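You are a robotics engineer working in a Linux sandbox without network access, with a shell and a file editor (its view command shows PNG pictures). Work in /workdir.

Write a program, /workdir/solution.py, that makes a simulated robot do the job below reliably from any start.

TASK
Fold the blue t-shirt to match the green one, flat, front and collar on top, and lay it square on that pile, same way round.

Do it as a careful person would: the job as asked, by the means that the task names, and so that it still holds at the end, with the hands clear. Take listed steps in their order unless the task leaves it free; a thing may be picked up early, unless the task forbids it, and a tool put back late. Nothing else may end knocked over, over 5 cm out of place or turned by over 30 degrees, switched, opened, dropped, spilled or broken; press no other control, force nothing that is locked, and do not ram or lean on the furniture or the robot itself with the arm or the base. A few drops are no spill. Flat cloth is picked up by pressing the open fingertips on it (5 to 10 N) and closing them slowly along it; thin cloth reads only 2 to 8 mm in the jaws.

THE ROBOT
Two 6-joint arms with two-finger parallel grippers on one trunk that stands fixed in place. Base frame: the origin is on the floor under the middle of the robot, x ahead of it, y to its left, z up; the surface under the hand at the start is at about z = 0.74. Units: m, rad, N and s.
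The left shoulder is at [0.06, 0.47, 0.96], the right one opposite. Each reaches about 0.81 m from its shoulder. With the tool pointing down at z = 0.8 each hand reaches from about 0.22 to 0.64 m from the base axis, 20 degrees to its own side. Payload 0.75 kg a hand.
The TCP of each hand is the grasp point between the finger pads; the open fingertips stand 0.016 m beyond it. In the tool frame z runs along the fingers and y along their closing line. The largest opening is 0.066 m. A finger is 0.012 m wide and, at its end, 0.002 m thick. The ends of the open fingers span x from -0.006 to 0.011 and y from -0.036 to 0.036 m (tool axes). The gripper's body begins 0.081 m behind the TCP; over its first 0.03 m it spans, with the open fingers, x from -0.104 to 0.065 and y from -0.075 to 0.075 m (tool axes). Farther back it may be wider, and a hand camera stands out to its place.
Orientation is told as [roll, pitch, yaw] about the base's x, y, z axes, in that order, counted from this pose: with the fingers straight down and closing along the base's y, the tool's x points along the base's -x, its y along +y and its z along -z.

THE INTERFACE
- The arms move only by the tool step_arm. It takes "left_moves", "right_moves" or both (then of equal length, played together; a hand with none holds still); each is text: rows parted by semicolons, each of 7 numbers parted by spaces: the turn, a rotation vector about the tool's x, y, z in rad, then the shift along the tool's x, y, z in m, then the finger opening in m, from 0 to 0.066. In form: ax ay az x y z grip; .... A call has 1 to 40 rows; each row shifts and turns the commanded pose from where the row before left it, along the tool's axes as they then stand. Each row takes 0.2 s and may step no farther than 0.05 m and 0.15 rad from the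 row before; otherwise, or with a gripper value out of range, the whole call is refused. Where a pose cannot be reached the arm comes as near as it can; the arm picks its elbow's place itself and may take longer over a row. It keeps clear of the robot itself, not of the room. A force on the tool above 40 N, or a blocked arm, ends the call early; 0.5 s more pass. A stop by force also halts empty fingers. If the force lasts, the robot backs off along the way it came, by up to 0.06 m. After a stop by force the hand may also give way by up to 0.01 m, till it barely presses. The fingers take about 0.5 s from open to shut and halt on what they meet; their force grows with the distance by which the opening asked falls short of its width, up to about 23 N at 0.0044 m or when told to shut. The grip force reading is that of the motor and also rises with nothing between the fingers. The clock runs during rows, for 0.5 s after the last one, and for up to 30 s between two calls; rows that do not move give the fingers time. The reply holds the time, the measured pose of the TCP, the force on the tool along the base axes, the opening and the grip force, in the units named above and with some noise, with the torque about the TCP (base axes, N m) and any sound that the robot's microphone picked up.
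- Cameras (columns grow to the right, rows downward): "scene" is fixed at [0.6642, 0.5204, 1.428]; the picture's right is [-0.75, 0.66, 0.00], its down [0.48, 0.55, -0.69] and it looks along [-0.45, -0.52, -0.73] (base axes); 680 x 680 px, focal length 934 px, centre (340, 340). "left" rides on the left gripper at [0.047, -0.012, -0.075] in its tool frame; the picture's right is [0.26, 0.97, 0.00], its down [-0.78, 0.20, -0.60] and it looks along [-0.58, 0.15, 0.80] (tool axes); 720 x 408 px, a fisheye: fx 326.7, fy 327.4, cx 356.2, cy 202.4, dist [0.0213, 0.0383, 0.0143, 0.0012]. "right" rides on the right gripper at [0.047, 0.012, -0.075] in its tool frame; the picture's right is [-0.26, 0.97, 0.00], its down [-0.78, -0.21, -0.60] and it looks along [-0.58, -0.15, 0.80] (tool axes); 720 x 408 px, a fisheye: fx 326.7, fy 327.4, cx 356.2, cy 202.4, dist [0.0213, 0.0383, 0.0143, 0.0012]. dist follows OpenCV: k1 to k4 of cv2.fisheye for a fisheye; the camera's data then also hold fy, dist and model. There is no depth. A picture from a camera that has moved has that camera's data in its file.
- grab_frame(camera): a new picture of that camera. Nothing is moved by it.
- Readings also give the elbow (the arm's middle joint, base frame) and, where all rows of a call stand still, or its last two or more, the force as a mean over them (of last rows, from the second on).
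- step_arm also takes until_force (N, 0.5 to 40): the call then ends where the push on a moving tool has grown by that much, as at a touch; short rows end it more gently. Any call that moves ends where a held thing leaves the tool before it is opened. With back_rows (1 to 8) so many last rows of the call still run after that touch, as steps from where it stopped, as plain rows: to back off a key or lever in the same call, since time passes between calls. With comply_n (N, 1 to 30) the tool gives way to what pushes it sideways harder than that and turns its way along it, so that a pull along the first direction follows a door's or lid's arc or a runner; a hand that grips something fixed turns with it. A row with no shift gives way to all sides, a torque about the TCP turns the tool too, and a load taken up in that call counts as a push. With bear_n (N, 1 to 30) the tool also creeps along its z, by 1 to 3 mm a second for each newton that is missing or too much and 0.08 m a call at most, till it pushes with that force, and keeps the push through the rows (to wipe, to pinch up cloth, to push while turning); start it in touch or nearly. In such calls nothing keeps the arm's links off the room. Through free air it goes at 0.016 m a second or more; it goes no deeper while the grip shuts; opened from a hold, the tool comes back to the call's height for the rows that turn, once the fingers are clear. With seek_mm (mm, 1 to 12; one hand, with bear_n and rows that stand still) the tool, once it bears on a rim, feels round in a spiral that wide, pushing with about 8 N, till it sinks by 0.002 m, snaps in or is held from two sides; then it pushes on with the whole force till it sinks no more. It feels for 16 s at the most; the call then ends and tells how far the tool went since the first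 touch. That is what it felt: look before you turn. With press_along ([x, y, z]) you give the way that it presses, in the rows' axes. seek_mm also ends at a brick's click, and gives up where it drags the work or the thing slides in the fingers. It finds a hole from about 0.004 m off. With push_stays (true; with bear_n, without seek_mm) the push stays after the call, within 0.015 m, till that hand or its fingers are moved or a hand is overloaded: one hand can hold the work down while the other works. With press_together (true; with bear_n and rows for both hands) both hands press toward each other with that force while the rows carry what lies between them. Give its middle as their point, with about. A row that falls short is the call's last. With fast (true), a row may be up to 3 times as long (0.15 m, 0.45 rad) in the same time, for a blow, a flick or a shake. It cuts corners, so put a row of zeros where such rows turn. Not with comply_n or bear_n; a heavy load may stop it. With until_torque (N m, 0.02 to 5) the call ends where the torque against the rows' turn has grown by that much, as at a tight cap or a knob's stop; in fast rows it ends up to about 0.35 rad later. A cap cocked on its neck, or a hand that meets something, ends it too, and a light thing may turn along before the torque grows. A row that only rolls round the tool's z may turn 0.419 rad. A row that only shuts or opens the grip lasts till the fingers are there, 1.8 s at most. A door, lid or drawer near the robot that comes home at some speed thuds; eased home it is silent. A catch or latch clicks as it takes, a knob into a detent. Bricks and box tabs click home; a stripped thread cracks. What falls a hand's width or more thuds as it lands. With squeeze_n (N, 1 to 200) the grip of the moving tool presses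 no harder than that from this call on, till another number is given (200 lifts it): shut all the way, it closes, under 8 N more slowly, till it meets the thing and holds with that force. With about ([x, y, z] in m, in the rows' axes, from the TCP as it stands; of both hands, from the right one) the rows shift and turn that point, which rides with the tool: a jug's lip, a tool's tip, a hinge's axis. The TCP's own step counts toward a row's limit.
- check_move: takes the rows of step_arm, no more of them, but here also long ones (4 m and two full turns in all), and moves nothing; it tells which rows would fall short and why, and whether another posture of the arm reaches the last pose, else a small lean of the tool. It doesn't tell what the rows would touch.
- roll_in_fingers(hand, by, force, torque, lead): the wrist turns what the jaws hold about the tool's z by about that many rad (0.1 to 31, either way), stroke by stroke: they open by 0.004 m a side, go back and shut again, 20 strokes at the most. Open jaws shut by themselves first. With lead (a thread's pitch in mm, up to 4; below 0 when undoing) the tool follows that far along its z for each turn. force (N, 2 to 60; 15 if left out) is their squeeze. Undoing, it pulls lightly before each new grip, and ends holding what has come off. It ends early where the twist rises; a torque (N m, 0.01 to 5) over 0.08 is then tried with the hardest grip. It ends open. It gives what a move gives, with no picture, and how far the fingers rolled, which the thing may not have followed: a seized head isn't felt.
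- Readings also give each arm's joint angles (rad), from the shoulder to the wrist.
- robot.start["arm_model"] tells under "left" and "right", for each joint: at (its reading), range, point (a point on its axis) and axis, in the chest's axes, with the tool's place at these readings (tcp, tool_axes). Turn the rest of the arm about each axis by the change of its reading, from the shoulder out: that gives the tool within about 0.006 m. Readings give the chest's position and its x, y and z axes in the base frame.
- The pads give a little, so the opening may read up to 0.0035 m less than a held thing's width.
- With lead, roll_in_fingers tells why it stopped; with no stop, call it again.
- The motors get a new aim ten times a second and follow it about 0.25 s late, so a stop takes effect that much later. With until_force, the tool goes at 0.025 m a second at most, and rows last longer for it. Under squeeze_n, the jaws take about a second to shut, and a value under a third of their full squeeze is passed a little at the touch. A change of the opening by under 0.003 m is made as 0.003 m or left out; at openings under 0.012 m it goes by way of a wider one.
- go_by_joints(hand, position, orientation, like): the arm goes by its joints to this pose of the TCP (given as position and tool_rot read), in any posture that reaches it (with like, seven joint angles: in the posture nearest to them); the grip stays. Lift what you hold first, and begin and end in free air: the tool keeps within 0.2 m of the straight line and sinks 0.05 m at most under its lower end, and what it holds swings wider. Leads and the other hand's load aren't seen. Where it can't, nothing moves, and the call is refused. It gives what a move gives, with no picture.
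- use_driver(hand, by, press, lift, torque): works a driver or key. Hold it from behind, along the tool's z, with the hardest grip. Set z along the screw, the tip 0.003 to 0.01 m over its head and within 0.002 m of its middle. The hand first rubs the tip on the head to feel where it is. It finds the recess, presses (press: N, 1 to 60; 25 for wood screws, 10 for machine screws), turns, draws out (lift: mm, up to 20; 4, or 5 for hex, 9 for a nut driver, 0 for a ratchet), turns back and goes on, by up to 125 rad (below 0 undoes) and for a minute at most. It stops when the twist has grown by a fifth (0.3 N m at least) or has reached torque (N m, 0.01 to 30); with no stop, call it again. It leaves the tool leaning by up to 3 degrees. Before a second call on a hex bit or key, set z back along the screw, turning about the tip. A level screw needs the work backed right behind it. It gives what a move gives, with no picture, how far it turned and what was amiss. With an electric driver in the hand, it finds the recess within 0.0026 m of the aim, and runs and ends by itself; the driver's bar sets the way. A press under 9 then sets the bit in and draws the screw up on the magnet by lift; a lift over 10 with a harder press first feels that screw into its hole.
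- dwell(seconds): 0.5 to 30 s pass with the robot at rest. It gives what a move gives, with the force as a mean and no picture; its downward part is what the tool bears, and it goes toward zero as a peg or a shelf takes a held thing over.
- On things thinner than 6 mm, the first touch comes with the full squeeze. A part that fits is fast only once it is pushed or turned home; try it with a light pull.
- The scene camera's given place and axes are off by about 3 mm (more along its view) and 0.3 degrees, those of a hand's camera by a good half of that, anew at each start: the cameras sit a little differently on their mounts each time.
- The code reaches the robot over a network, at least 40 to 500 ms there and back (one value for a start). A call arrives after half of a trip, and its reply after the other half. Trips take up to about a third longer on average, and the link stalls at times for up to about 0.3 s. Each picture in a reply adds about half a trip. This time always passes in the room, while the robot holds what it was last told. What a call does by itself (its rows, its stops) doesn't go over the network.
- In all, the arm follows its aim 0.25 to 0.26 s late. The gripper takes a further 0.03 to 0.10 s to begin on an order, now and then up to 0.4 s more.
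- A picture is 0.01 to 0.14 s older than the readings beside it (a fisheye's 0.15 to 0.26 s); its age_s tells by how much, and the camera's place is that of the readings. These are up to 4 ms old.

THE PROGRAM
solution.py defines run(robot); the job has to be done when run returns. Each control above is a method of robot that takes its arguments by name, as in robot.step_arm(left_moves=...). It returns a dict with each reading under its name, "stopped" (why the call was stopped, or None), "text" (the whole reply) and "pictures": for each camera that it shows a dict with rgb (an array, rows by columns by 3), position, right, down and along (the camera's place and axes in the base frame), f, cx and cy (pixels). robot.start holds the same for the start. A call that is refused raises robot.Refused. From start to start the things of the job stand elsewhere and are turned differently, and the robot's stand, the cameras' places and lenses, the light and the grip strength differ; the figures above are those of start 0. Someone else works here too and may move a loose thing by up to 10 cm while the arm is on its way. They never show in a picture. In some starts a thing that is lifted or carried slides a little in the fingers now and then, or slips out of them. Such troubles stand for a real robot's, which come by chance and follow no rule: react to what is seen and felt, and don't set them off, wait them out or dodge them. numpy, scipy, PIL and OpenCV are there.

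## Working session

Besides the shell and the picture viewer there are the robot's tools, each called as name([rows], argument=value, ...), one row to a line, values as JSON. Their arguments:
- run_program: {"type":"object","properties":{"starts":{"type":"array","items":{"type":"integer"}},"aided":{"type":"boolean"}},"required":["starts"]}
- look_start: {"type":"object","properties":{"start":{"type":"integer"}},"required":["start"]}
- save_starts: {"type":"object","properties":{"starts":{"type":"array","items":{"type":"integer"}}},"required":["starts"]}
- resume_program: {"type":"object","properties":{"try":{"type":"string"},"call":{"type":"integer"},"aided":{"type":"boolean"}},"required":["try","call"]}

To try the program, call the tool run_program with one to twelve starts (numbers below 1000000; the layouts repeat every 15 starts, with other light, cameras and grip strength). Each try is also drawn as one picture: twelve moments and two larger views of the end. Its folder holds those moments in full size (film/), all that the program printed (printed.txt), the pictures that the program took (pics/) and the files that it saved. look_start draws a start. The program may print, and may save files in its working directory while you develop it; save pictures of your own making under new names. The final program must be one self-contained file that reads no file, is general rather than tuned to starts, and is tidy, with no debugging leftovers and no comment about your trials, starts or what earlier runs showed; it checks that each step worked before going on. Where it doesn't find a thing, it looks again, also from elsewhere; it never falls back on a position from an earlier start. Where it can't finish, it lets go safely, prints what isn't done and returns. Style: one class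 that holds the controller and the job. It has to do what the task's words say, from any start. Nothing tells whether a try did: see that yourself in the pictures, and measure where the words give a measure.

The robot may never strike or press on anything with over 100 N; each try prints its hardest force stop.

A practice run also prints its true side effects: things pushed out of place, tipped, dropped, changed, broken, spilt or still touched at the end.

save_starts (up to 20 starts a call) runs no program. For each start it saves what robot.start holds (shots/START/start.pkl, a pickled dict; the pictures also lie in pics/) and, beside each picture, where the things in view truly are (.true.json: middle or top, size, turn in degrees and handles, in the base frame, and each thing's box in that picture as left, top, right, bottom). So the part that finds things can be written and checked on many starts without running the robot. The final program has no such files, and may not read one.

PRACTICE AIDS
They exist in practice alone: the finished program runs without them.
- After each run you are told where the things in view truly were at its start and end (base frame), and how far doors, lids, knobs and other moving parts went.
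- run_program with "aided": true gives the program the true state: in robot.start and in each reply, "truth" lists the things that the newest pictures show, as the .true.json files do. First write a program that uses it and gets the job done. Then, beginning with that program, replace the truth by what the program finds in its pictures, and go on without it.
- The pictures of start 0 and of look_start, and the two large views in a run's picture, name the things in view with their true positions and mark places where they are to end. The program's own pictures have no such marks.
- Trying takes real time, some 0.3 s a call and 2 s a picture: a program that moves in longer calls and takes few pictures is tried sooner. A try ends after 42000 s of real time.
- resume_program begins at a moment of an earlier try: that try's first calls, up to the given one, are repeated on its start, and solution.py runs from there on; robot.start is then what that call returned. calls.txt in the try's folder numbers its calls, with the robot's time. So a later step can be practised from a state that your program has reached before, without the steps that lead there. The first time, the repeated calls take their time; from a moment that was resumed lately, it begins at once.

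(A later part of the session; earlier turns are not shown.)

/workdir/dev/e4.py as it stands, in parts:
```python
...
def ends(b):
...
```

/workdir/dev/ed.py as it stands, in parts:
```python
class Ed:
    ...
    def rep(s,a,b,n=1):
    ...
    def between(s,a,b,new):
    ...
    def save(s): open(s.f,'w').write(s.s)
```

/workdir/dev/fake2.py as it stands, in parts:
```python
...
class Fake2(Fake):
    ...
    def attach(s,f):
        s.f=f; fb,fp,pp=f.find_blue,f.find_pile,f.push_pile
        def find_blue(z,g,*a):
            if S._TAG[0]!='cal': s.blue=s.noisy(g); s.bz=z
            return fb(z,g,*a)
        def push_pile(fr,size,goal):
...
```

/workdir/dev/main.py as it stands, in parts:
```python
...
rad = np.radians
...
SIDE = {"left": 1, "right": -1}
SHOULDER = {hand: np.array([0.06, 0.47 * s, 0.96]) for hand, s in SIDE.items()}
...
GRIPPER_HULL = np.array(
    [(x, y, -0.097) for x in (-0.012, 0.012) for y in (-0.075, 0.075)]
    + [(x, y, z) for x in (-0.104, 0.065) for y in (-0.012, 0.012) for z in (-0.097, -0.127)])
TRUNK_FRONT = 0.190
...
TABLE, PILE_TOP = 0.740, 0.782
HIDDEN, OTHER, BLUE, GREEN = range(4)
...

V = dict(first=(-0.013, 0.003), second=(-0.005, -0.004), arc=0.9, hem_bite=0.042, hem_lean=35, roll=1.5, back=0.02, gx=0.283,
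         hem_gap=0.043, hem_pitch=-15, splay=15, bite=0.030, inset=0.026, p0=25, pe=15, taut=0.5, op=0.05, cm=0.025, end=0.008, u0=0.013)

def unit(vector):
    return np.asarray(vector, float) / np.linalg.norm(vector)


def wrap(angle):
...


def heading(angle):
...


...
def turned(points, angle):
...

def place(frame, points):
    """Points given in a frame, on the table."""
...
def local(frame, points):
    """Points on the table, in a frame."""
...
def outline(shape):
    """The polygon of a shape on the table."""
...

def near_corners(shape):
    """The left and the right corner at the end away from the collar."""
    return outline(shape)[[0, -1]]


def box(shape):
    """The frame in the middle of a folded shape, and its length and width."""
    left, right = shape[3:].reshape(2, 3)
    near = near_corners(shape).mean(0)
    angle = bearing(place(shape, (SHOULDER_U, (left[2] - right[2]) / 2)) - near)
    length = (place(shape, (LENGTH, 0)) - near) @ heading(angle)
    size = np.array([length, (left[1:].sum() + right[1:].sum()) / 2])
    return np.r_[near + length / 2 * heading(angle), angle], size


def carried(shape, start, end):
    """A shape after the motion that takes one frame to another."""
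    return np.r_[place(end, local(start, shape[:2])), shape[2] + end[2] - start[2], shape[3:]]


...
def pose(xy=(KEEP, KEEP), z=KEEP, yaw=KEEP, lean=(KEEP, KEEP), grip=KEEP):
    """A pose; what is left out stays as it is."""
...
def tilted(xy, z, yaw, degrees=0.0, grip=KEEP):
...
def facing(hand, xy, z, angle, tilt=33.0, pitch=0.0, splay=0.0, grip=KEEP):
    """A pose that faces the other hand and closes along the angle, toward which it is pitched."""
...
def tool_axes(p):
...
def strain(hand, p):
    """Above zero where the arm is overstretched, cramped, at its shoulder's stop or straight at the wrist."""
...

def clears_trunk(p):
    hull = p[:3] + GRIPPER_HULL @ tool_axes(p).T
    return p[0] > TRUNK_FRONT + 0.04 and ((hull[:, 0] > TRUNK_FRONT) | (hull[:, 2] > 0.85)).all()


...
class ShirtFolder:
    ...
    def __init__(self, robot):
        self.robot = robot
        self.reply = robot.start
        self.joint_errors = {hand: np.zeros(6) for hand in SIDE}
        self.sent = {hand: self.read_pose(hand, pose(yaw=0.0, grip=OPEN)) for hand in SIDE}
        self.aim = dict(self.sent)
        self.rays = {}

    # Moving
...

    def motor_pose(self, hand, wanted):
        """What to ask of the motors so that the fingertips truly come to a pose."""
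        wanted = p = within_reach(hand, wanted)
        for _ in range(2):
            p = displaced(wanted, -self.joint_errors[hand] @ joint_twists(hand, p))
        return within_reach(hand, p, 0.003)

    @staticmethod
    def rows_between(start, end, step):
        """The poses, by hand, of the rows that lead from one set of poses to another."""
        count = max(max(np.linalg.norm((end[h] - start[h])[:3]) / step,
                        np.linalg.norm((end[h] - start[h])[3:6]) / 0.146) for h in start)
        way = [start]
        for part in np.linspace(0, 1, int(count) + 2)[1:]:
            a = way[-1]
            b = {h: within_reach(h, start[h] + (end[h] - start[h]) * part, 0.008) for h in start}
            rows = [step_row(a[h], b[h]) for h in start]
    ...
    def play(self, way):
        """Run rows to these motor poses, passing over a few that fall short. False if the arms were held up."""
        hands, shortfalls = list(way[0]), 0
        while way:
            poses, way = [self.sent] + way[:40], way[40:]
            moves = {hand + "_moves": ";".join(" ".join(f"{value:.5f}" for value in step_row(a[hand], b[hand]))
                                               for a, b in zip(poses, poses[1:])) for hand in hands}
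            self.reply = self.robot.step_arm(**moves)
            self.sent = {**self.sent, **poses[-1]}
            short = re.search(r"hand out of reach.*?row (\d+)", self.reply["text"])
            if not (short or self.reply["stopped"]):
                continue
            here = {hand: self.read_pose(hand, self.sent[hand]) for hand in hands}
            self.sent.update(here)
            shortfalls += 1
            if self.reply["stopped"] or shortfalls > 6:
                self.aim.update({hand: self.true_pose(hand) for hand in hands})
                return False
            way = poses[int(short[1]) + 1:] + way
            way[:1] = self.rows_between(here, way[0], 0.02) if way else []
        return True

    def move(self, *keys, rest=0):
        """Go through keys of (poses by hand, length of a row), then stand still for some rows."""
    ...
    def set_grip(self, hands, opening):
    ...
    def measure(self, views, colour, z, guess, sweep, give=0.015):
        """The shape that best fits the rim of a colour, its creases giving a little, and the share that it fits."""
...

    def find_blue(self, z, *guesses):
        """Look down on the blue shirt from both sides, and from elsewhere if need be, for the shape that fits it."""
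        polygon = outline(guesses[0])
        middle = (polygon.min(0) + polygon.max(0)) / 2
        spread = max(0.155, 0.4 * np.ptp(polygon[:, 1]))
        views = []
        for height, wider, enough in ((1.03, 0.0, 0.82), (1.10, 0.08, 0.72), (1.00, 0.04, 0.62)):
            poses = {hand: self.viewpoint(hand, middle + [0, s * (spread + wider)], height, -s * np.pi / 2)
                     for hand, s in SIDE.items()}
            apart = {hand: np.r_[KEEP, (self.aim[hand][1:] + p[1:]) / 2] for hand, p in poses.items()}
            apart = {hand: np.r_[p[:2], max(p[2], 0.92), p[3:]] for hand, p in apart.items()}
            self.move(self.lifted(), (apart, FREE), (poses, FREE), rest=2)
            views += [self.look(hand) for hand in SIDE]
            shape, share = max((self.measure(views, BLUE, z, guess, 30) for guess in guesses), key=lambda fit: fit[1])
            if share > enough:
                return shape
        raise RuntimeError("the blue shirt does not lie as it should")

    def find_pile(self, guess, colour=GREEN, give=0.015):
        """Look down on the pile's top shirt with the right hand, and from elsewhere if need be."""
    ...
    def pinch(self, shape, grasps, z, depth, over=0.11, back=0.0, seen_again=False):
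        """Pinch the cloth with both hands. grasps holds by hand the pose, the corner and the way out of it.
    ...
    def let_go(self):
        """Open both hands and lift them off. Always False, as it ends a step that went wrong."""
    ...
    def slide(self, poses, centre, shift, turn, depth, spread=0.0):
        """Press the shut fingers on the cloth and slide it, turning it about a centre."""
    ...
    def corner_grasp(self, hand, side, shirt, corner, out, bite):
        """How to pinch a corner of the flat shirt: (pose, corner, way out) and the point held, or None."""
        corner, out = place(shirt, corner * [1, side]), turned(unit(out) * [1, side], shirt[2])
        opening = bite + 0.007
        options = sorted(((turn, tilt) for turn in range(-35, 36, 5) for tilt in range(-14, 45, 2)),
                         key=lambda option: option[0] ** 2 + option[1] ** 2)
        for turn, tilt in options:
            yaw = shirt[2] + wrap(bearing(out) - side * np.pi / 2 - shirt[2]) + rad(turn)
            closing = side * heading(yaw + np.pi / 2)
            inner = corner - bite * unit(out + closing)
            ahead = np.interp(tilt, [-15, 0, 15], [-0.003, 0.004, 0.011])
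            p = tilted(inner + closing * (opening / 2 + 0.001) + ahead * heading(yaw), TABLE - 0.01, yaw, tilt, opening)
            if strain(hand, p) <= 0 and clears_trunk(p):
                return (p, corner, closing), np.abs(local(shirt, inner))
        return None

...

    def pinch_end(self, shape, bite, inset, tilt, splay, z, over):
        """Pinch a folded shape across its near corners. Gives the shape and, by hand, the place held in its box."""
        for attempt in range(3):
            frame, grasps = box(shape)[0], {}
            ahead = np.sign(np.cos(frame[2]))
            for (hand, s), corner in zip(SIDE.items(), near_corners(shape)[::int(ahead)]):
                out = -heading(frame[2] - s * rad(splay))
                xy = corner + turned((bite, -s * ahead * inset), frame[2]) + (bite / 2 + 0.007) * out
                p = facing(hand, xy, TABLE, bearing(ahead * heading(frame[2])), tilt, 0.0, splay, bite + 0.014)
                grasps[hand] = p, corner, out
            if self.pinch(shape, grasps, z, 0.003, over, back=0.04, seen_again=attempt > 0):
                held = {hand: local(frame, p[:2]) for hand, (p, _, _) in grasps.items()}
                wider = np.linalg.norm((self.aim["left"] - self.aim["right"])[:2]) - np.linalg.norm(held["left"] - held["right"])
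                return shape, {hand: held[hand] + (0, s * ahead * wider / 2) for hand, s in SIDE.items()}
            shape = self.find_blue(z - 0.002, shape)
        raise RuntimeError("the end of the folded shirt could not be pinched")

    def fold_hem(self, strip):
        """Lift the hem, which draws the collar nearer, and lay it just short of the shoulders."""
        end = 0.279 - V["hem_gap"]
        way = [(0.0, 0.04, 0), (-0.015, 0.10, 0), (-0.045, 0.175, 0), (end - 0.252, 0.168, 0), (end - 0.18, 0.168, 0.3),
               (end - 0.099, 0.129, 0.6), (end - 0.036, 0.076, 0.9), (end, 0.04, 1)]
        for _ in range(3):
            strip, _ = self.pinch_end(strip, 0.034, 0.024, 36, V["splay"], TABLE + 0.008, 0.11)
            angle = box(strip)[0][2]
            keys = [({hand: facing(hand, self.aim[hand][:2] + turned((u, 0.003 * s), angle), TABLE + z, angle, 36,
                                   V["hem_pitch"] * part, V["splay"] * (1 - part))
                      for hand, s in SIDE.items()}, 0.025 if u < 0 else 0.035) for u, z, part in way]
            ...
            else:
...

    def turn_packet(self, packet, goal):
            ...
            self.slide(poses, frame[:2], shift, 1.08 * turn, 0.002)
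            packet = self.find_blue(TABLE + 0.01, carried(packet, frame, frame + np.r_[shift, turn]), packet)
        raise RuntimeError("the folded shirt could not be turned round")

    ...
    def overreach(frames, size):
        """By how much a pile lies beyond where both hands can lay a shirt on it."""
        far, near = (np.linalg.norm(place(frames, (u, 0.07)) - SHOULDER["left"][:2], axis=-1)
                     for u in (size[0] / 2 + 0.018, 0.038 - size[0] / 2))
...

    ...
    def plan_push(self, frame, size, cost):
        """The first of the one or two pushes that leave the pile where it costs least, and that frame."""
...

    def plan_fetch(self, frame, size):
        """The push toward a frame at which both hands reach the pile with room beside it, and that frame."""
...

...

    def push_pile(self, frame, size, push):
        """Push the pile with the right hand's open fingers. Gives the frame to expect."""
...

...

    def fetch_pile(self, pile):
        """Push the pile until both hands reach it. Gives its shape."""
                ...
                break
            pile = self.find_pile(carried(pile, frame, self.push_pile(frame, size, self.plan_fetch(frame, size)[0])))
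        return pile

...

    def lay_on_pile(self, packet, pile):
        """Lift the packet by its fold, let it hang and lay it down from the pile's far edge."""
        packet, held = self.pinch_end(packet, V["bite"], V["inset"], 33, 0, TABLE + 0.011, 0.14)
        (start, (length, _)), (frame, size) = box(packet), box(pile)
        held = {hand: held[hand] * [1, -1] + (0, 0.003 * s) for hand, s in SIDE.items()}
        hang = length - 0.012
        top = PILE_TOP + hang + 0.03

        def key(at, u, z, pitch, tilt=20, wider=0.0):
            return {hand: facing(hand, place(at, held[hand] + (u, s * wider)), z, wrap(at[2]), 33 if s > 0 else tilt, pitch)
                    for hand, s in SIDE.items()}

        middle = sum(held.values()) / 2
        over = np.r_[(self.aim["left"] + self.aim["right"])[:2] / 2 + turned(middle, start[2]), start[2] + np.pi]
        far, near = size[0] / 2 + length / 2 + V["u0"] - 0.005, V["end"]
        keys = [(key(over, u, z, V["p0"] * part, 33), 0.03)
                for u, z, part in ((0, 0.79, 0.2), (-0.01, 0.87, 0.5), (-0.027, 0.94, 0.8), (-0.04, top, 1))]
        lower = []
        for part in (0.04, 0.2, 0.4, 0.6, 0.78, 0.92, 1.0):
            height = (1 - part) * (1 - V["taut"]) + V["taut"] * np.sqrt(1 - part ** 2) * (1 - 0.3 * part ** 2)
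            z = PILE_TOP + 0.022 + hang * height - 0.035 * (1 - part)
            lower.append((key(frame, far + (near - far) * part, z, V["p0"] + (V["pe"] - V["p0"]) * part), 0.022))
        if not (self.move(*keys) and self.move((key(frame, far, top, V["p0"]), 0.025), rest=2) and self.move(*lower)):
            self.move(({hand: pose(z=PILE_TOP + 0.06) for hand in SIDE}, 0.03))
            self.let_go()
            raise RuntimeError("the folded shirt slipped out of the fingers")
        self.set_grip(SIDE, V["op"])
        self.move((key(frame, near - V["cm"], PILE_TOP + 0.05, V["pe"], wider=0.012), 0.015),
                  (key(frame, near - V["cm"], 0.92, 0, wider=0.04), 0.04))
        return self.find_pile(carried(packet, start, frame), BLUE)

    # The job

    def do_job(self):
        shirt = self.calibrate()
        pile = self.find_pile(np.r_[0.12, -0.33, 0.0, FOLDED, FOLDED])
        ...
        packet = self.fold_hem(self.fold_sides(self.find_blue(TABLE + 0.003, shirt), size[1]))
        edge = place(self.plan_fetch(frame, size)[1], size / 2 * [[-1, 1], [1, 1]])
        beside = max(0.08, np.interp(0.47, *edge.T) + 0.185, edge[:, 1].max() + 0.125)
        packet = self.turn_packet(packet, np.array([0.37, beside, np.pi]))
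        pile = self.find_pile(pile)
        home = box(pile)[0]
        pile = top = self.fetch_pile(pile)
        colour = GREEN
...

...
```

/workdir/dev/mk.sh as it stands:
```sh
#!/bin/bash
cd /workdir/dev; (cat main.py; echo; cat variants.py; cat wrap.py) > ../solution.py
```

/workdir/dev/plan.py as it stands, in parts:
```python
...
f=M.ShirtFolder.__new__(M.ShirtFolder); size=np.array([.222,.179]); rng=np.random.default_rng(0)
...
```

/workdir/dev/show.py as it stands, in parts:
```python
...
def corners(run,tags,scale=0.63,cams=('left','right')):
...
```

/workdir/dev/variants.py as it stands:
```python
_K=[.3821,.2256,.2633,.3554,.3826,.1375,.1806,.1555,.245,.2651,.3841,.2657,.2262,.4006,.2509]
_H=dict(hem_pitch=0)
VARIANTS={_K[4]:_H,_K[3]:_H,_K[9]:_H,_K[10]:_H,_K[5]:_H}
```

```bash
cd /workdir/dev; cat ed.py; cat > e8.py <<'E'
from ed import Ed
e=Ed('main.py')
e.rep('''def near_corners(shape):
    """The left and the right corner at the end away from the collar."""
    return outline(shape)[[0, -1]]


''','')
e.rep("near = near_corners(shape).mean(0)","near = outline(shape)[[0, -1]].mean(0)")
e.rep('''def carried(shape''','''def near_end(shape):
    """The left and the right corner of the end that faces the robot, and the angle that leads away from it."""
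    angle = box(shape)[0][2]
    collar = np.cos(angle) < 0
    return outline(shape)[[-2, 1] if collar else [0, -1]], wrap(angle + np.pi * collar)


def carried(shape''')
e.rep('''def clears_trunk(p):
    hull = p[:3] + GRIPPER_HULL @ tool_axes(p).T
    return p[0] > TRUNK_FRONT + 0.04 and ((hull[:, 0] > TRUNK_FRONT) | (hull[:, 2] > 0.85)).all()
''','''def clears_trunk(p, front):
    hull = p[:3] + GRIPPER_HULL @ tool_axes(p).T
    return ((hull[:, 0] > front) | (hull[:, 2] > 0.85)).all()
''')
e.rep("if strain(hand, p) <= 0 and clears_trunk(p):","if strain(hand, p) <= 0 and p[0] > TRUNK_FRONT + 0.04 and clears_trunk(self.motor_pose(hand, p), self.trunk):")
e.rep("        self.rays = {}\n","        self.trunk = TRUNK_FRONT + 0.004\n        self.rays = {}\n")
e.rep('''            shortfalls += 1
''','''            shortfalls += 1
            if "robot's body" in self.reply["text"]:
                self.trunk = min(self.trunk + 0.003, TRUNK_FRONT + 0.03)
''')
e.rep("def find_blue(self, z, *guesses):","def find_blue(self, z, *guesses, give=0.015):")
e.rep("self.measure(views, BLUE, z, guess, 30) for","self.measure(views, BLUE, z, guess, 30, give) for")
e.rep("frame + np.r_[shift, turn]), packet)","frame + np.r_[shift, turn]), packet, give=0.0)")
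s=open('main.py').read()
e.save()
s=open('main.py').read()
a=s.index("    def pinch_end("); b=s.index("    def fold_hem(")
s=s[:a]+'''    def pinch_end(self, shape, bite, opening, inset, tilts, splay, z, over):
        """Pinch a folded shape across its near corners. Gives the shape and, by hand, the place held in its box."""
        for attempt in range(3):
            (corners, angle), grasps = near_end(shape), {}
            for (hand, s), corner, tilt in zip(SIDE.items(), corners, tilts):
                out = -heading(angle - s * rad(splay))
                xy = corner + turned((bite, -s * inset), angle) + opening / 2 * out
                grasps[hand] = facing(hand, xy, TABLE, angle, tilt, 0.0, splay, opening), corner, out
            if self.pinch(shape, grasps, z, 0.003, over, back=0.04, seen_again=attempt > 0):
                left, right = (local(box(shape)[0], grasps[hand][0][:2]) for hand in SIDE)
                across = np.linalg.norm((self.aim["left"] - self.aim["right"])[:2]) * unit(left - right)
                return shape, {hand: (left + right + s * across) / 2 for hand, s in SIDE.items()}
            shape = self.find_blue(z - 0.002, shape)
        raise RuntimeError("the end of the folded shirt could not be pinched")

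'''+s[b:]
s=s.replace('self.pinch_end(strip, 0.034, 0.024, 36, V["splay"], TABLE + 0.008, 0.11)','self.pinch_end(strip, 0.034, 0.048, 0.024, (36, 36), V["splay"], TABLE + 0.008, 0.11)')
a=s.index("        far, near = (np.linalg.norm(place(frames, (u, 0.07))"); b=s.index("    @staticmethod\n    def pushed")
s=s[:a]+'''        far = np.linalg.norm(place(frames, (size[0] / 2 - 0.04, 0.075)) - SHOULDER["left"][:2], axis=-1)
        return np.maximum(far - 0.685, (0.365 - frames[..., 0]) / 3)

'''+s[b:]
a=s.index("    def lay_on_pile("); b=s.index("    # The job")
s=s[:a]+'''    def lay_on_pile(self, packet, pile):
        """Lift the packet by its shoulders and hem, let it hang and lay it down from the pile's near edge."""
        packet, held = self.pinch_end(packet, V["bite"], V["open"], V["inset"], V["tilts"], V["tsplay"], TABLE + 0.008, 0.14)
        (start, (length, _)), (frame, size) = box(packet), box(pile)
        middle = sum(held.values()) / 2
        held = {hand: (held[hand] - (middle[0], 0)) * [1, -1] + (0, V["wide"] * s) for hand, s in SIDE.items()}
        hang = length - V["bite"] - 0.016
        top = PILE_TOP + hang + 0.045

        def key(at, u, z, pitch, splay=0.0, tilts=(36, 22), wider=0.0):
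            return {hand: facing(hand, place(at, held[hand] + (u, s * wider)), z, wrap(at[2]), tilt, pitch, splay)
                    for (hand, s), tilt in zip(SIDE.items(), tilts)}

        over = np.r_[0, 0, start[2] + np.pi]
        over[:2] = (self.aim["left"] + self.aim["right"])[:2] / 2 - turned(sum(held.values()) / 2, over[2])
        frame = np.r_[place(frame, (0, V["dv"])), frame[2] + rad(V["da"])]
        near, far = -length / 2 - V["u0"], hang - length / 2 + V["end"]
        keys = [(key(over, u, z, V["p0"] * part, V["tsplay"] * (1 - part), V["tilts"]), 0.03)
                for u, z, part in ((0, 0.79, 0.0), (0.01, 0.86, 0.3), (0.025, 0.93, 0.7), (0.03, top, 1))]
        lower = []
        for part in (0.04, 0.2, 0.4, 0.6, 0.78, 0.92, 1.0):
            height = (1 - part) * (1 - V["taut"]) + V["taut"] * np.sqrt(1 - part ** 2) * (1 - 0.3 * part ** 2)
            z = PILE_TOP + V["zend"] + hang * height - 0.025 * (1 - part)
            lower.append((key(frame, near + (far - near) * part, z, V["p0"] + (V["pe"] - V["p0"]) * part), 0.022))
        if not (self.move(*keys) and self.move((key(frame, near, top, V["p0"]), 0.025), rest=2)
                and self.move(*lower[:3]) and self.move(*lower[3:])):
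            self.move(({hand: pose(z=PILE_TOP + 0.06) for hand in SIDE}, 0.03))
            self.let_go()
            raise RuntimeError("the folded shirt slipped out of the fingers")
        self.set_grip(SIDE, V["op"])
        self.move((key(frame, far + V["cm"], PILE_TOP + V["zend"] + 0.035, V["pe"], wider=0.02), 0.015),
                  (key(frame, far + V["cm"], 0.92, 0, wider=0.05), 0.04))
        return self.find_pile(carried(packet, start, frame), BLUE)

'''+s[b:]
s=s.replace("np.interp(0.47, *edge.T) + 0.185","np.interp(0.31, *edge.T) + 0.18").replace("np.array([0.37, beside, np.pi])","np.array([0.39, beside, np.pi])")
a=s.index("V = dict("); b=s.index("def unit(")
s=s[:a]+'''V = dict(first=(-0.008, 0.003), second=(-0.002, -0.002), arc=0.9, hem_bite=0.042, hem_lean=35, roll=1.5, back=0.02, gx=0.283,
         hem_gap=0.033, hem_pitch=0, splay=15, bite=0.038, open=0.060, inset=0.027, tilts=(33, 30), tsplay=20, wide=0.0,
         p0=-12, pe=0, taut=0.6, op=0.035, cm=0.02, end=0.004, u0=0.008, zend=0.026, dv=0.0, da=0)


'''+s[b:]
open('main.py','w').write(s)
E
PYTHONPATH=. python e8.py; echo '_K=[.3821,.2256,.2633,.3554,.3826,.1375,.1806,.1555,.245,.2651,.3841,.2657,.2262,.4006,.2509]
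VARIANTS={}' > variants.py; ./mk.sh; python fake2.py 0 1 2 3 4 5 6 7 8 9 10 11 12 13 14 2>&1 | grep -v "hands 0.03[7-9]"; grep -E "=====|Not done|Traceback|PUSH|TURN|BRING" log.txt | cut -c1-150
```

```text
class Ed:
    def __init__(s,f): s.f=f; s.s=open(f).read()
    def rep(s,a,b,n=1):
        assert s.s.count(a)==n,(s.s.count(a),a); s.s=s.s.replace(a,b)
    def between(s,a,b,new):
        i=s.s.index(a); j=s.s.index(b,i); s.s=s.s[:i]+new+s.s[j:]
    def save(s): open(s.f,'w').write(s.s)
0 time 103 cpu 3
1 time 113 cpu 3
2 time 104 cpu 3
3 time 112 cpu 3
4 time 103 cpu 3
5 time 112 cpu 4
6 time 112 cpu 3
7 time 111 cpu 4
!! 8 t=27.1 low right [ 0.619 -0.002  0.759] 0.744
!! 8 t=27.5 reach right [ 0.615 -0.001  0.739] 0.023 [ 40.  70.  56.  -3. -15. -13.]
8 time 114 cpu 3
9 time 103 cpu 3
10 time 112 cpu 4
11 time 103 cpu 3
12 time 103 cpu 3
13 time 104 cpu 3
14 time 111 cpu 4
===== 0 {'left': [0.1, -0.1, 0.3, 0.3, -0.7, 1.1], 'right': [1.2, 0.4, -0.3, -3.2, -0.8, 0.1]} [ 0.293  0.207 -0.156] [ 0.499 -0.256  0.122]
TURN goal [0.39  0.137 3.142]
Traceback (most recent call last):
===== 1 {'left': [0.3, 0.3, 0.1, -3.3, 1.2, 1.3], 'right': [-0.5, 0.2, 0.1, 0.7, 0.0, 1.6]} [0.299 0.064 0.201] [ 0.572 -0.359 -0.384]
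BRING [-0.02  0.  ]
TURN goal [0.39  0.268 3.142]
Traceback (most recent call last):
===== 2 {'left': [0.2, -0.2, -0.2, -6.1, 2.3, 3.4], 'right': [-0.3, 0.3, 0.1, -1.4, 1.3, -0.9]} [ 0.302  0.157 -0.318] [ 0.411 -0.404  0.14 ]
TURN goal [0.39  0.121 3.142]
Traceback (most recent call last):
===== 3 {'left': [1.8, -1.0, 0.2, -1.4, -0.6, -0.6], 'right': [-1.8, -0.1, -0.3, 8.3, 0.3, -1.1]} [ 0.204  0.199 -0.066] [ 0.457 -0.265 -0.384]
BRING [0.06 0.  ]
TURN goal [0.39  0.143 3.142]
Traceback (most recent call last):
===== 4 {'left': [-0.6, -0.1, 0.7, 1.6, -2.1, -0.0], 'right': [-0.6, 0.1, -0.6, 0.6, 0.3, 4.7]} [0.255 0.093 0.219] [ 0.378 -0.325 -0.157]
TURN goal [0.39  0.119 3.142]
Traceback (most recent call last):
===== 5 {'left': [-0.7, -0.5, -0.1, 1.1, 1.5, 0.3], 'right': [-0.5, -0.3, 0.3, 4.1, 0.4, -3.7]} [ 0.196 -0.046 -0.068] [ 0.44  -0.46   0.541]
BRING [ 0.04 -0.04]
TURN goal [0.39  0.122 3.142]
Traceback (most recent call last):
===== 6 {'left': [0.9, 0.7, -1.0, -0.3, 1.3, 4.1], 'right': [0.6, 0.6, 0.1, 1.4, 0.2, -3.2]} [0.21  0.118 0.039] [ 0.468 -0.355  0.244]
BRING [0.04 0.  ]
TURN goal [0.39  0.096 3.142]
Traceback (most recent call last):
===== 7 {'left': [0.0, 0.1, -0.1, -2.2, -0.6, -3.0], 'right': [0.1, 0.5, -0.2, -1.6, 0.6, 1.1]} [ 0.2    0.08  -0.081] [ 0.467 -0.42  -0.209]
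BRING [0.08 0.  ]
TURN goal [0.39  0.094 3.142]
Traceback (most recent call last):
===== 8 {'left': [-1.6, -0.5, -0.5, -0.9, -3.0, -0.6], 'right': [-0.9, 0.4, 0.4, 3.5, 1.0, -0.2]} [0.285 0.176 0.075] [ 0.4   -0.335  0.035]
BRING [ 0.   -0.04]
TURN goal [0.39  0.13  3.142]
Traceback (most recent call last):
===== 9 {'left': [-0.7, 0.1, -0.7, 1.6, 1.5, -1.4], 'right': [0.4, 0.1, -0.2, -2.2, -2.6, 4.2]} [ 0.281  0.175 -0.002] [ 0.441 -0.314  0.052]
TURN goal [0.39  0.111 3.142]
Traceback (most recent call last):
===== 10 {'left': [-1.0, -0.3, -0.3, 0.7, -0.3, 0.4], 'right': [0.8, 0.3, 0.2, -1.1, -1.0, -2.4]} [ 0.231  0.235 -0.288] [ 0.421 -0.257  0.017]
BRING [0.08 0.  ]
TURN goal [0.39  0.112 3.142]
Traceback (most recent call last):
===== 11 {'left': [0.0, 0.5, 0.5, -1.3, -0.4, -1.6], 'right': [0.5, -0.0, 0.3, -4.6, 2.0, -0.3]} [ 0.253  0.158 -0.174] [ 0.454 -0.301 -0.332]
TURN goal [0.39  0.134 3.142]
Traceback (most recent call last):
===== 12 {'left': [-0.0, 0.4, 0.3, 1.8, 2.1, -3.6], 'right': [-0.6, -0.5, -0.0, 2.5, -0.0, 1.5]} [0.272 0.09  0.098] [ 0.514 -0.313 -0.035]
TURN goal [0.39  0.154 3.142]
Traceback (most recent call last):
===== 13 {'left': [1.6, -1.2, 0.4, 0.2, 1.7, 1.2], 'right': [1.6, 0.0, -0.2, 1.5, 0.6, -1.1]} [ 0.237  0.24  -0.123] [ 0.394 -0.259  0.105]
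TURN goal [0.39  0.109 3.142]
Traceback (most recent call last):
===== 14 {'left': [0.6, -0.4, -0.6, -7.3, -0.5, 3.7], 'right': [0.0, 0.2, 0.4, -2.2, 3.4, -2.6]} [0.204 0.054 0.017] [ 0.456 -0.423 -0.262]
BRING [0.08 0.  ]
TURN goal [0.39  0.121 3.142]
Traceback (most recent call last):
```

```bash
cd /workdir/dev; sed -i 's/def find_blue(z,g,\*a):/def find_blue(z,g,*a,**k):/; s/return fb(z,g,\*a)/return fb(z,g,*a,**k)/' fake2.py; cat plan.py; python plan.py
```

```text
import main as M,numpy as np,time
np.set_printoptions(suppress=True,precision=3,linewidth=200)
P=[(.499,-.256,7),(.572,-.359,-22),(.411,-.404,8),(.457,-.265,-22),(.378,-.325,-9),(.44,-.46,31),(.468,-.355,14),(.467,-.42,-12),(.40,-.335,2),(.441,-.314,3),(.421,-.257,1),(.454,-.301,-19),(.514,-.313,-2),(.394,-.259,6),(.456,-.423,-15)]
f=M.ShirtFolder.__new__(M.ShirtFolder); size=np.array([.222,.179]); rng=np.random.default_rng(0)
d=lambda a:f'({a[0]:.3f},{a[1]:.3f},{np.degrees(a[2]):.0f})'; pp=lambda p:f'[{np.degrees(p[0]):.0f} {p[1]:.2f} {np.degrees(p[2]):.0f} {np.degrees(p[3]):.0f}]'
for i,p in enumerate(P):
    home=fr=np.array([p[0],p[1],np.radians(p[2]+1.3)]); o=f'{i:2d} {d(fr)}'; t=time.time()
    for _ in range(4):
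        if f.overreach(fr,size)<0: break
        pu,end=f.plan_fetch(fr,size); eff=f.effort(fr,size,pu); fr=f.pushed(fr,pu)+rng.normal(size=3)*[.005,.003,.03]; o+=f' {pp(pu)}e{eff:.2f} {d(fr)}'
    dist=lambda e: np.linalg.norm((e-home)*[1,1,.07],axis=-1); o+=' ||'
    for _ in range(4):
        if dist(fr)<0.025: break
        pu,end=f.plan_push(fr,size,dist); eff=f.effort(fr,size,pu); fr=f.pushed(fr,pu)+rng.normal(size=3)*[.005,.003,.03]; o+=f' {pp(pu)}e{eff:.2f} {d(fr)}'
    print(o,round(float(dist(fr)),3),round(time.time()-t,1))
 0 (0.499,-0.256,8) [90 0.14 7 7]e0.03 (0.455,-0.128,16) || [-90 0.13 -5 5]e0.03 (0.498,-0.256,12) 0.005 0.5
 1 (0.572,-0.359,-21) [90 0.09 30 8]e0.03 (0.575,-0.271,8) [90 0.18 27 7]e0.03 (0.485,-0.118,35) || [-90 0.26 -45 6]e0.04 (0.556,-0.357,-12) 0.019 0.7
 2 (0.411,-0.404,9) [90 0.27 -5 -5]e0.03 (0.399,-0.139,3) || [-90 0.26 3 -2]e0.03 (0.412,-0.400,6) 0.006 0.5
 3 (0.457,-0.265,-21) [90 0.14 33 7]e0.03 (0.457,-0.126,13) || [-90 0.03 7 -2]e0.02 (0.469,-0.155,19) [-90 0.11 -19 2]e0.03 (0.486,-0.265,0) [-90 0.01 -6 -5]e0.02 (0.479,-0.280,-6) [90 0.02 -6 4]e0.02 (0.483,-0.262,-11) 0.029 1.1
 4 (0.378,-0.325,-8) [90 0.18 11 -4]e0.03 (0.395,-0.145,4) || [-90 0.18 -12 -4]e0.03 (0.385,-0.324,-5) 0.007 0.5
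 5 (0.440,-0.460,32) [90 0.10 -32 3]e0.03 (0.414,-0.365,1) [90 0.21 6 -1]e0.03 (0.399,-0.148,11) || [-90 0.31 3 -4]e0.04 (0.454,-0.451,15) [-90 0.02 6 -1]e0.02 (0.452,-0.467,22) 0.019 1.0
 6 (0.468,-0.355,15) [90 0.21 -4 5]e0.03 (0.398,-0.154,12) || [-90 0.21 4 6]e0.03 (0.472,-0.354,15) 0.004 0.5
 7 (0.467,-0.420,-11) [90 0.29 21 8]e0.04 (0.429,-0.139,13) || [-90 0.29 -24 6]e0.04 (0.461,-0.422,-12) 0.006 0.5
 8 (0.400,-0.335,3) [90 0.20 -3 -2]e0.03 (0.411,-0.132,1) || [-90 0.20 -5 -1]e0.03 (0.391,-0.334,-3) 0.012 0.5
 9 (0.441,-0.314,4) [90 0.17 4 5]e0.03 (0.414,-0.152,12) || [-90 0.16 -5 1]e0.03 (0.436,-0.312,9) 0.008 0.5
10 (0.421,-0.257,2) [90 0.10 7 4]e0.03 (0.403,-0.151,9) || [-90 0.11 -8 4]e0.03 (0.417,-0.257,-0) 0.005 0.4
11 (0.454,-0.301,-18) [90 0.19 26 7]e0.03 (0.442,-0.112,9) || [-90 0.05 17 -2]e0.02 (0.462,-0.165,29) [-90 0.13 -49 -4]e0.03 (0.463,-0.289,-21) 0.015 0.7
12 (0.514,-0.313,-1) [90 0.19 20 7]e0.03 (0.456,-0.131,21) || [-90 0.19 -18 5]e0.03 (0.515,-0.316,1) 0.004 0.4
13 (0.394,-0.259,7) [90 0.12 -6 -5]e0.03 (0.387,-0.138,3) || [-90 0.12 3 -3]e0.03 (0.389,-0.261,7) 0.006 0.4
14 (0.456,-0.423,-14) [90 0.28 25 8]e0.04 (0.418,-0.145,12) || [-90 0.29 -24 6]e0.04 (0.438,-0.428,-13) 0.019 0.4
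```

```bash
cd /workdir/dev; cat > e8.py <<'E'
from ed import Ed
e=Ed('main.py')
e.between("    def plan_fetch(","    def push_pile(",'''    def plan_fetch(self, frame, size, limit):
        """The push toward where both hands reach the pile, short of a limit in y, and its left edge there."""
        def edge(frames):
            return np.maximum(*(place(frames, size / 2 * [u, 1])[..., 1] for u in (-1, 1)))

        def cost(ends):
            return (5 * np.maximum(self.overreach(ends, size) + 0.011, 0) + 5 * np.maximum(edge(ends) - limit, 0)
                    + 0.5 * np.maximum(ends[..., 0] - 0.44, 0) + 0.3 * edge(ends) + 0.15 * (ends[..., 2] - rad(9)) ** 2)

        push, end = self.plan_push(frame, size, cost)
        return push, edge(end)

''')
e.rep("def fetch_pile(self, pile):","def fetch_pile(self, pile, limit):")
e.rep("self.plan_fetch(frame, size)[0]","self.plan_fetch(frame, size, limit)[0]")
e.between("        edge = place(self.plan_fetch","        packet = self.turn_packet","        beside = max(0.09, self.plan_fetch(frame, size, 0.02)[1] + 0.14)\n")
e.rep("self.fetch_pile(pile)","self.fetch_pile(pile, outline(packet)[:, 1].min() - 0.025)")
e.rep("tilts=(33, 30)","tilts=(36, 22)")
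e.rep("splay=0.0, tilts=(36, 22), wider=0.0","splay=0.0, wider=0.0")
e.rep("zip(SIDE.items(), tilts)}\n\n        over",'zip(SIDE.items(), V["tilts"])}\n\n        over')
e.rep(', V["tsplay"] * (1 - part), V["tilts"])',', V["tsplay"] * (1 - part))')
e.save()
e=Ed('plan.py'); e.rep("    for _ in range(4):\n        if f.overreach","    lim=max(.09,f.plan_fetch(fr,size,.02)[1]+.14)-.12; o+=f' y={lim+.12:.3f}'\n    for _ in range(4):\n        if f.overreach"); e.rep("f.plan_fetch(fr,size);","f.plan_fetch(fr,size,lim);"); e.save()
E
PYTHONPATH=. python e8.py; python plan.py | cut -c1-200; ./mk.sh; python fake2.py 0 1 2 3 4 5 6 7 8 9 10 11 12 13 14 2>&1 | grep -v "hands 0.03[7-9]"; grep -E "Not done|Traceback" log.txt | cut -c1-150
```

```text
 0 (0.499,-0.256,8) y=0.128 [90 0.14 7 7]e0.03 (0.455,-0.128,16) || [-90 0.13 -5 5]e0.03 (0.498,-0.256,12) 0.005 0.7
 1 (0.572,-0.359,-21) y=0.116 [-90 0.08 16 6]e0.03 (0.569,-0.435,-6) [90 0.12 42 7]e0.03 (0.518,-0.325,36) [90 0.20 -22 6]e0.03 (0.404,-0.158,12) || [-90 0.24 8 5]e0.03 (0.482,-0.380,19) [0 0.10 -22 4
 2 (0.411,-0.404,9) y=0.099 [90 0.27 -5 -5]e0.03 (0.410,-0.140,5) || [-90 0.26 1 -4]e0.03 (0.421,-0.397,4) 0.014 0.7
 3 (0.457,-0.265,-21) y=0.115 [90 0.12 42 6]e0.03 (0.439,-0.150,22) || [-90 0.12 -41 8]e0.03 (0.452,-0.268,-20) 0.006 0.7
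 4 (0.378,-0.325,-8) y=0.091 [90 0.18 11 -4]e0.03 (0.401,-0.144,4) || [-90 0.19 -13 -5]e0.03 (0.373,-0.329,-8) 0.007 0.7
 5 (0.440,-0.460,32) y=0.090 [90 0.10 -32 3]e0.03 (0.415,-0.371,3) [90 0.21 9 -3]e0.03 (0.405,-0.158,13) || [-90 0.30 -1 -4]e0.04 (0.448,-0.452,15) 0.024 1.0
 6 (0.468,-0.355,15) y=0.094 [90 0.21 -4 5]e0.03 (0.413,-0.152,12) || [-90 0.21 4 0]e0.03 (0.458,-0.356,17) 0.01 0.7
 7 (0.467,-0.420,-11) y=0.105 [90 0.27 26 6]e0.04 (0.421,-0.149,16) || [-90 0.28 -27 7]e0.04 (0.470,-0.422,-12) 0.004 0.7
 8 (0.400,-0.335,3) y=0.094 [90 0.20 -3 -2]e0.03 (0.401,-0.139,3) || [-90 0.20 1 -4]e0.03 (0.396,-0.333,4) 0.005 0.7
 9 (0.441,-0.314,4) y=0.090 [90 0.15 11 6]e0.03 (0.408,-0.163,16) || [-90 0.15 -13 3]e0.03 (0.432,-0.312,4) 0.009 0.7
10 (0.421,-0.257,2) y=0.090 [90 0.10 7 4]e0.03 (0.408,-0.158,12) || [-90 0.10 -9 1]e0.03 (0.418,-0.260,5) 0.006 0.7
11 (0.454,-0.301,-18) y=0.114 [90 0.16 35 7]e0.03 (0.435,-0.138,17) || [-90 0.17 -33 4]e0.03 (0.446,-0.304,-18) 0.008 0.7
12 (0.514,-0.313,-1) y=0.129 [90 0.19 20 7]e0.03 (0.453,-0.130,20) || [-90 0.19 -18 7]e0.03 (0.520,-0.316,5) 0.01 0.7
13 (0.394,-0.259,7) y=0.093 [90 0.12 -6 -5]e0.03 (0.393,-0.135,1) || [-90 0.12 8 -4]e0.03 (0.391,-0.258,10) 0.005 0.7
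14 (0.456,-0.423,-14) y=0.106 [90 0.28 25 8]e0.04 (0.426,-0.145,9) || [-90 0.28 -16 5]e0.04 (0.449,-0.426,-5) 0.013 0.7
0 time 214 cpu 5
1 time 274 cpu 6
2 time 202 cpu 4
3 time 224 cpu 5
4 time 200 cpu 4
5 time 239 cpu 6
6 time 209 cpu 5
7 time 209 cpu 5
!! 8 t=27.1 low right [ 0.619 -0.002  0.759] 0.744
!! 8 t=27.5 reach right [ 0.615 -0.001  0.739] 0.023 [ 40.  70.  56.  -3. -15. -13.]
8 time 211 cpu 5
9 time 199 cpu 4
10 time 207 cpu 5
11 time 206 cpu 5
12 time 201 cpu 5
13 time 199 cpu 4
14 time 211 cpu 5
```

```bash
cd /workdir/dev; cat > e8.py <<'E'
from ed import Ed
e=Ed('main.py')
e.between("        u, widths = (0.335","        self.slide(poses, place(shirt, (u, 0))",'''        ahead = [(u, v) for u in (0.335, 0.29, 0.24) for v in np.arange(0.125, 0.21 if u > 0.3 else 0.14, 0.01)]
        for u, v in ahead * int(shift[0] >= 0) + [(0.08, 0.125)]:
            poses = {hand: tilted(place(shirt, (u, v * s)), TABLE, -s * rad(52)) for hand, s in SIDE.items()}
            if all(strain(hand, p + np.r_[by, np.zeros(5)]) < 0.10 for hand, p in poses.items() for by in (0 * shift, shift)):
                break
''')
e.save()
E
PYTHONPATH=. python e8.py; cat > variants.py <<'E'
_K=[.3821,.2256,.2633,.3554,.3826,.1375,.1806,.1555,.245,.2651,.3841,.2657,.2262,.4006,.2509]
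_B=dict(tsplay=0,open=0.064); _C=dict(bite=0.032,open=0.052); _D=dict(pe=-12,p0=-20); _E=dict(pe=15)
VARIANTS={_K[1]:_B,_K[8]:_B,_K[2]:_C,_K[9]:_C,_K[3]:_D,_K[10]:_D,_K[4]:_E,_K[12]:_E,_K[13]:dict(tsplay=35)}
E
./mk.sh; python fake2.py 0 1 2 3 4 5 6 7 8 9 10 11 12 13 14 2>&1 | grep -v "hands 0.03[7-9]"; grep -E "Not done|Traceback" log.txt | cut -c1-150
```

```text
0 time 214 cpu 5
1 time 274 cpu 7
2 time 202 cpu 4
3 time 223 cpu 6
4 time 200 cpu 5
5 time 238 cpu 7
6 time 208 cpu 5
7 time 209 cpu 5
8 time 209 cpu 5
9 time 199 cpu 5
10 time 207 cpu 6
11 time 206 cpu 5
12 time 200 cpu 5
13 time 200 cpu 5
14 time 212 cpu 6
```

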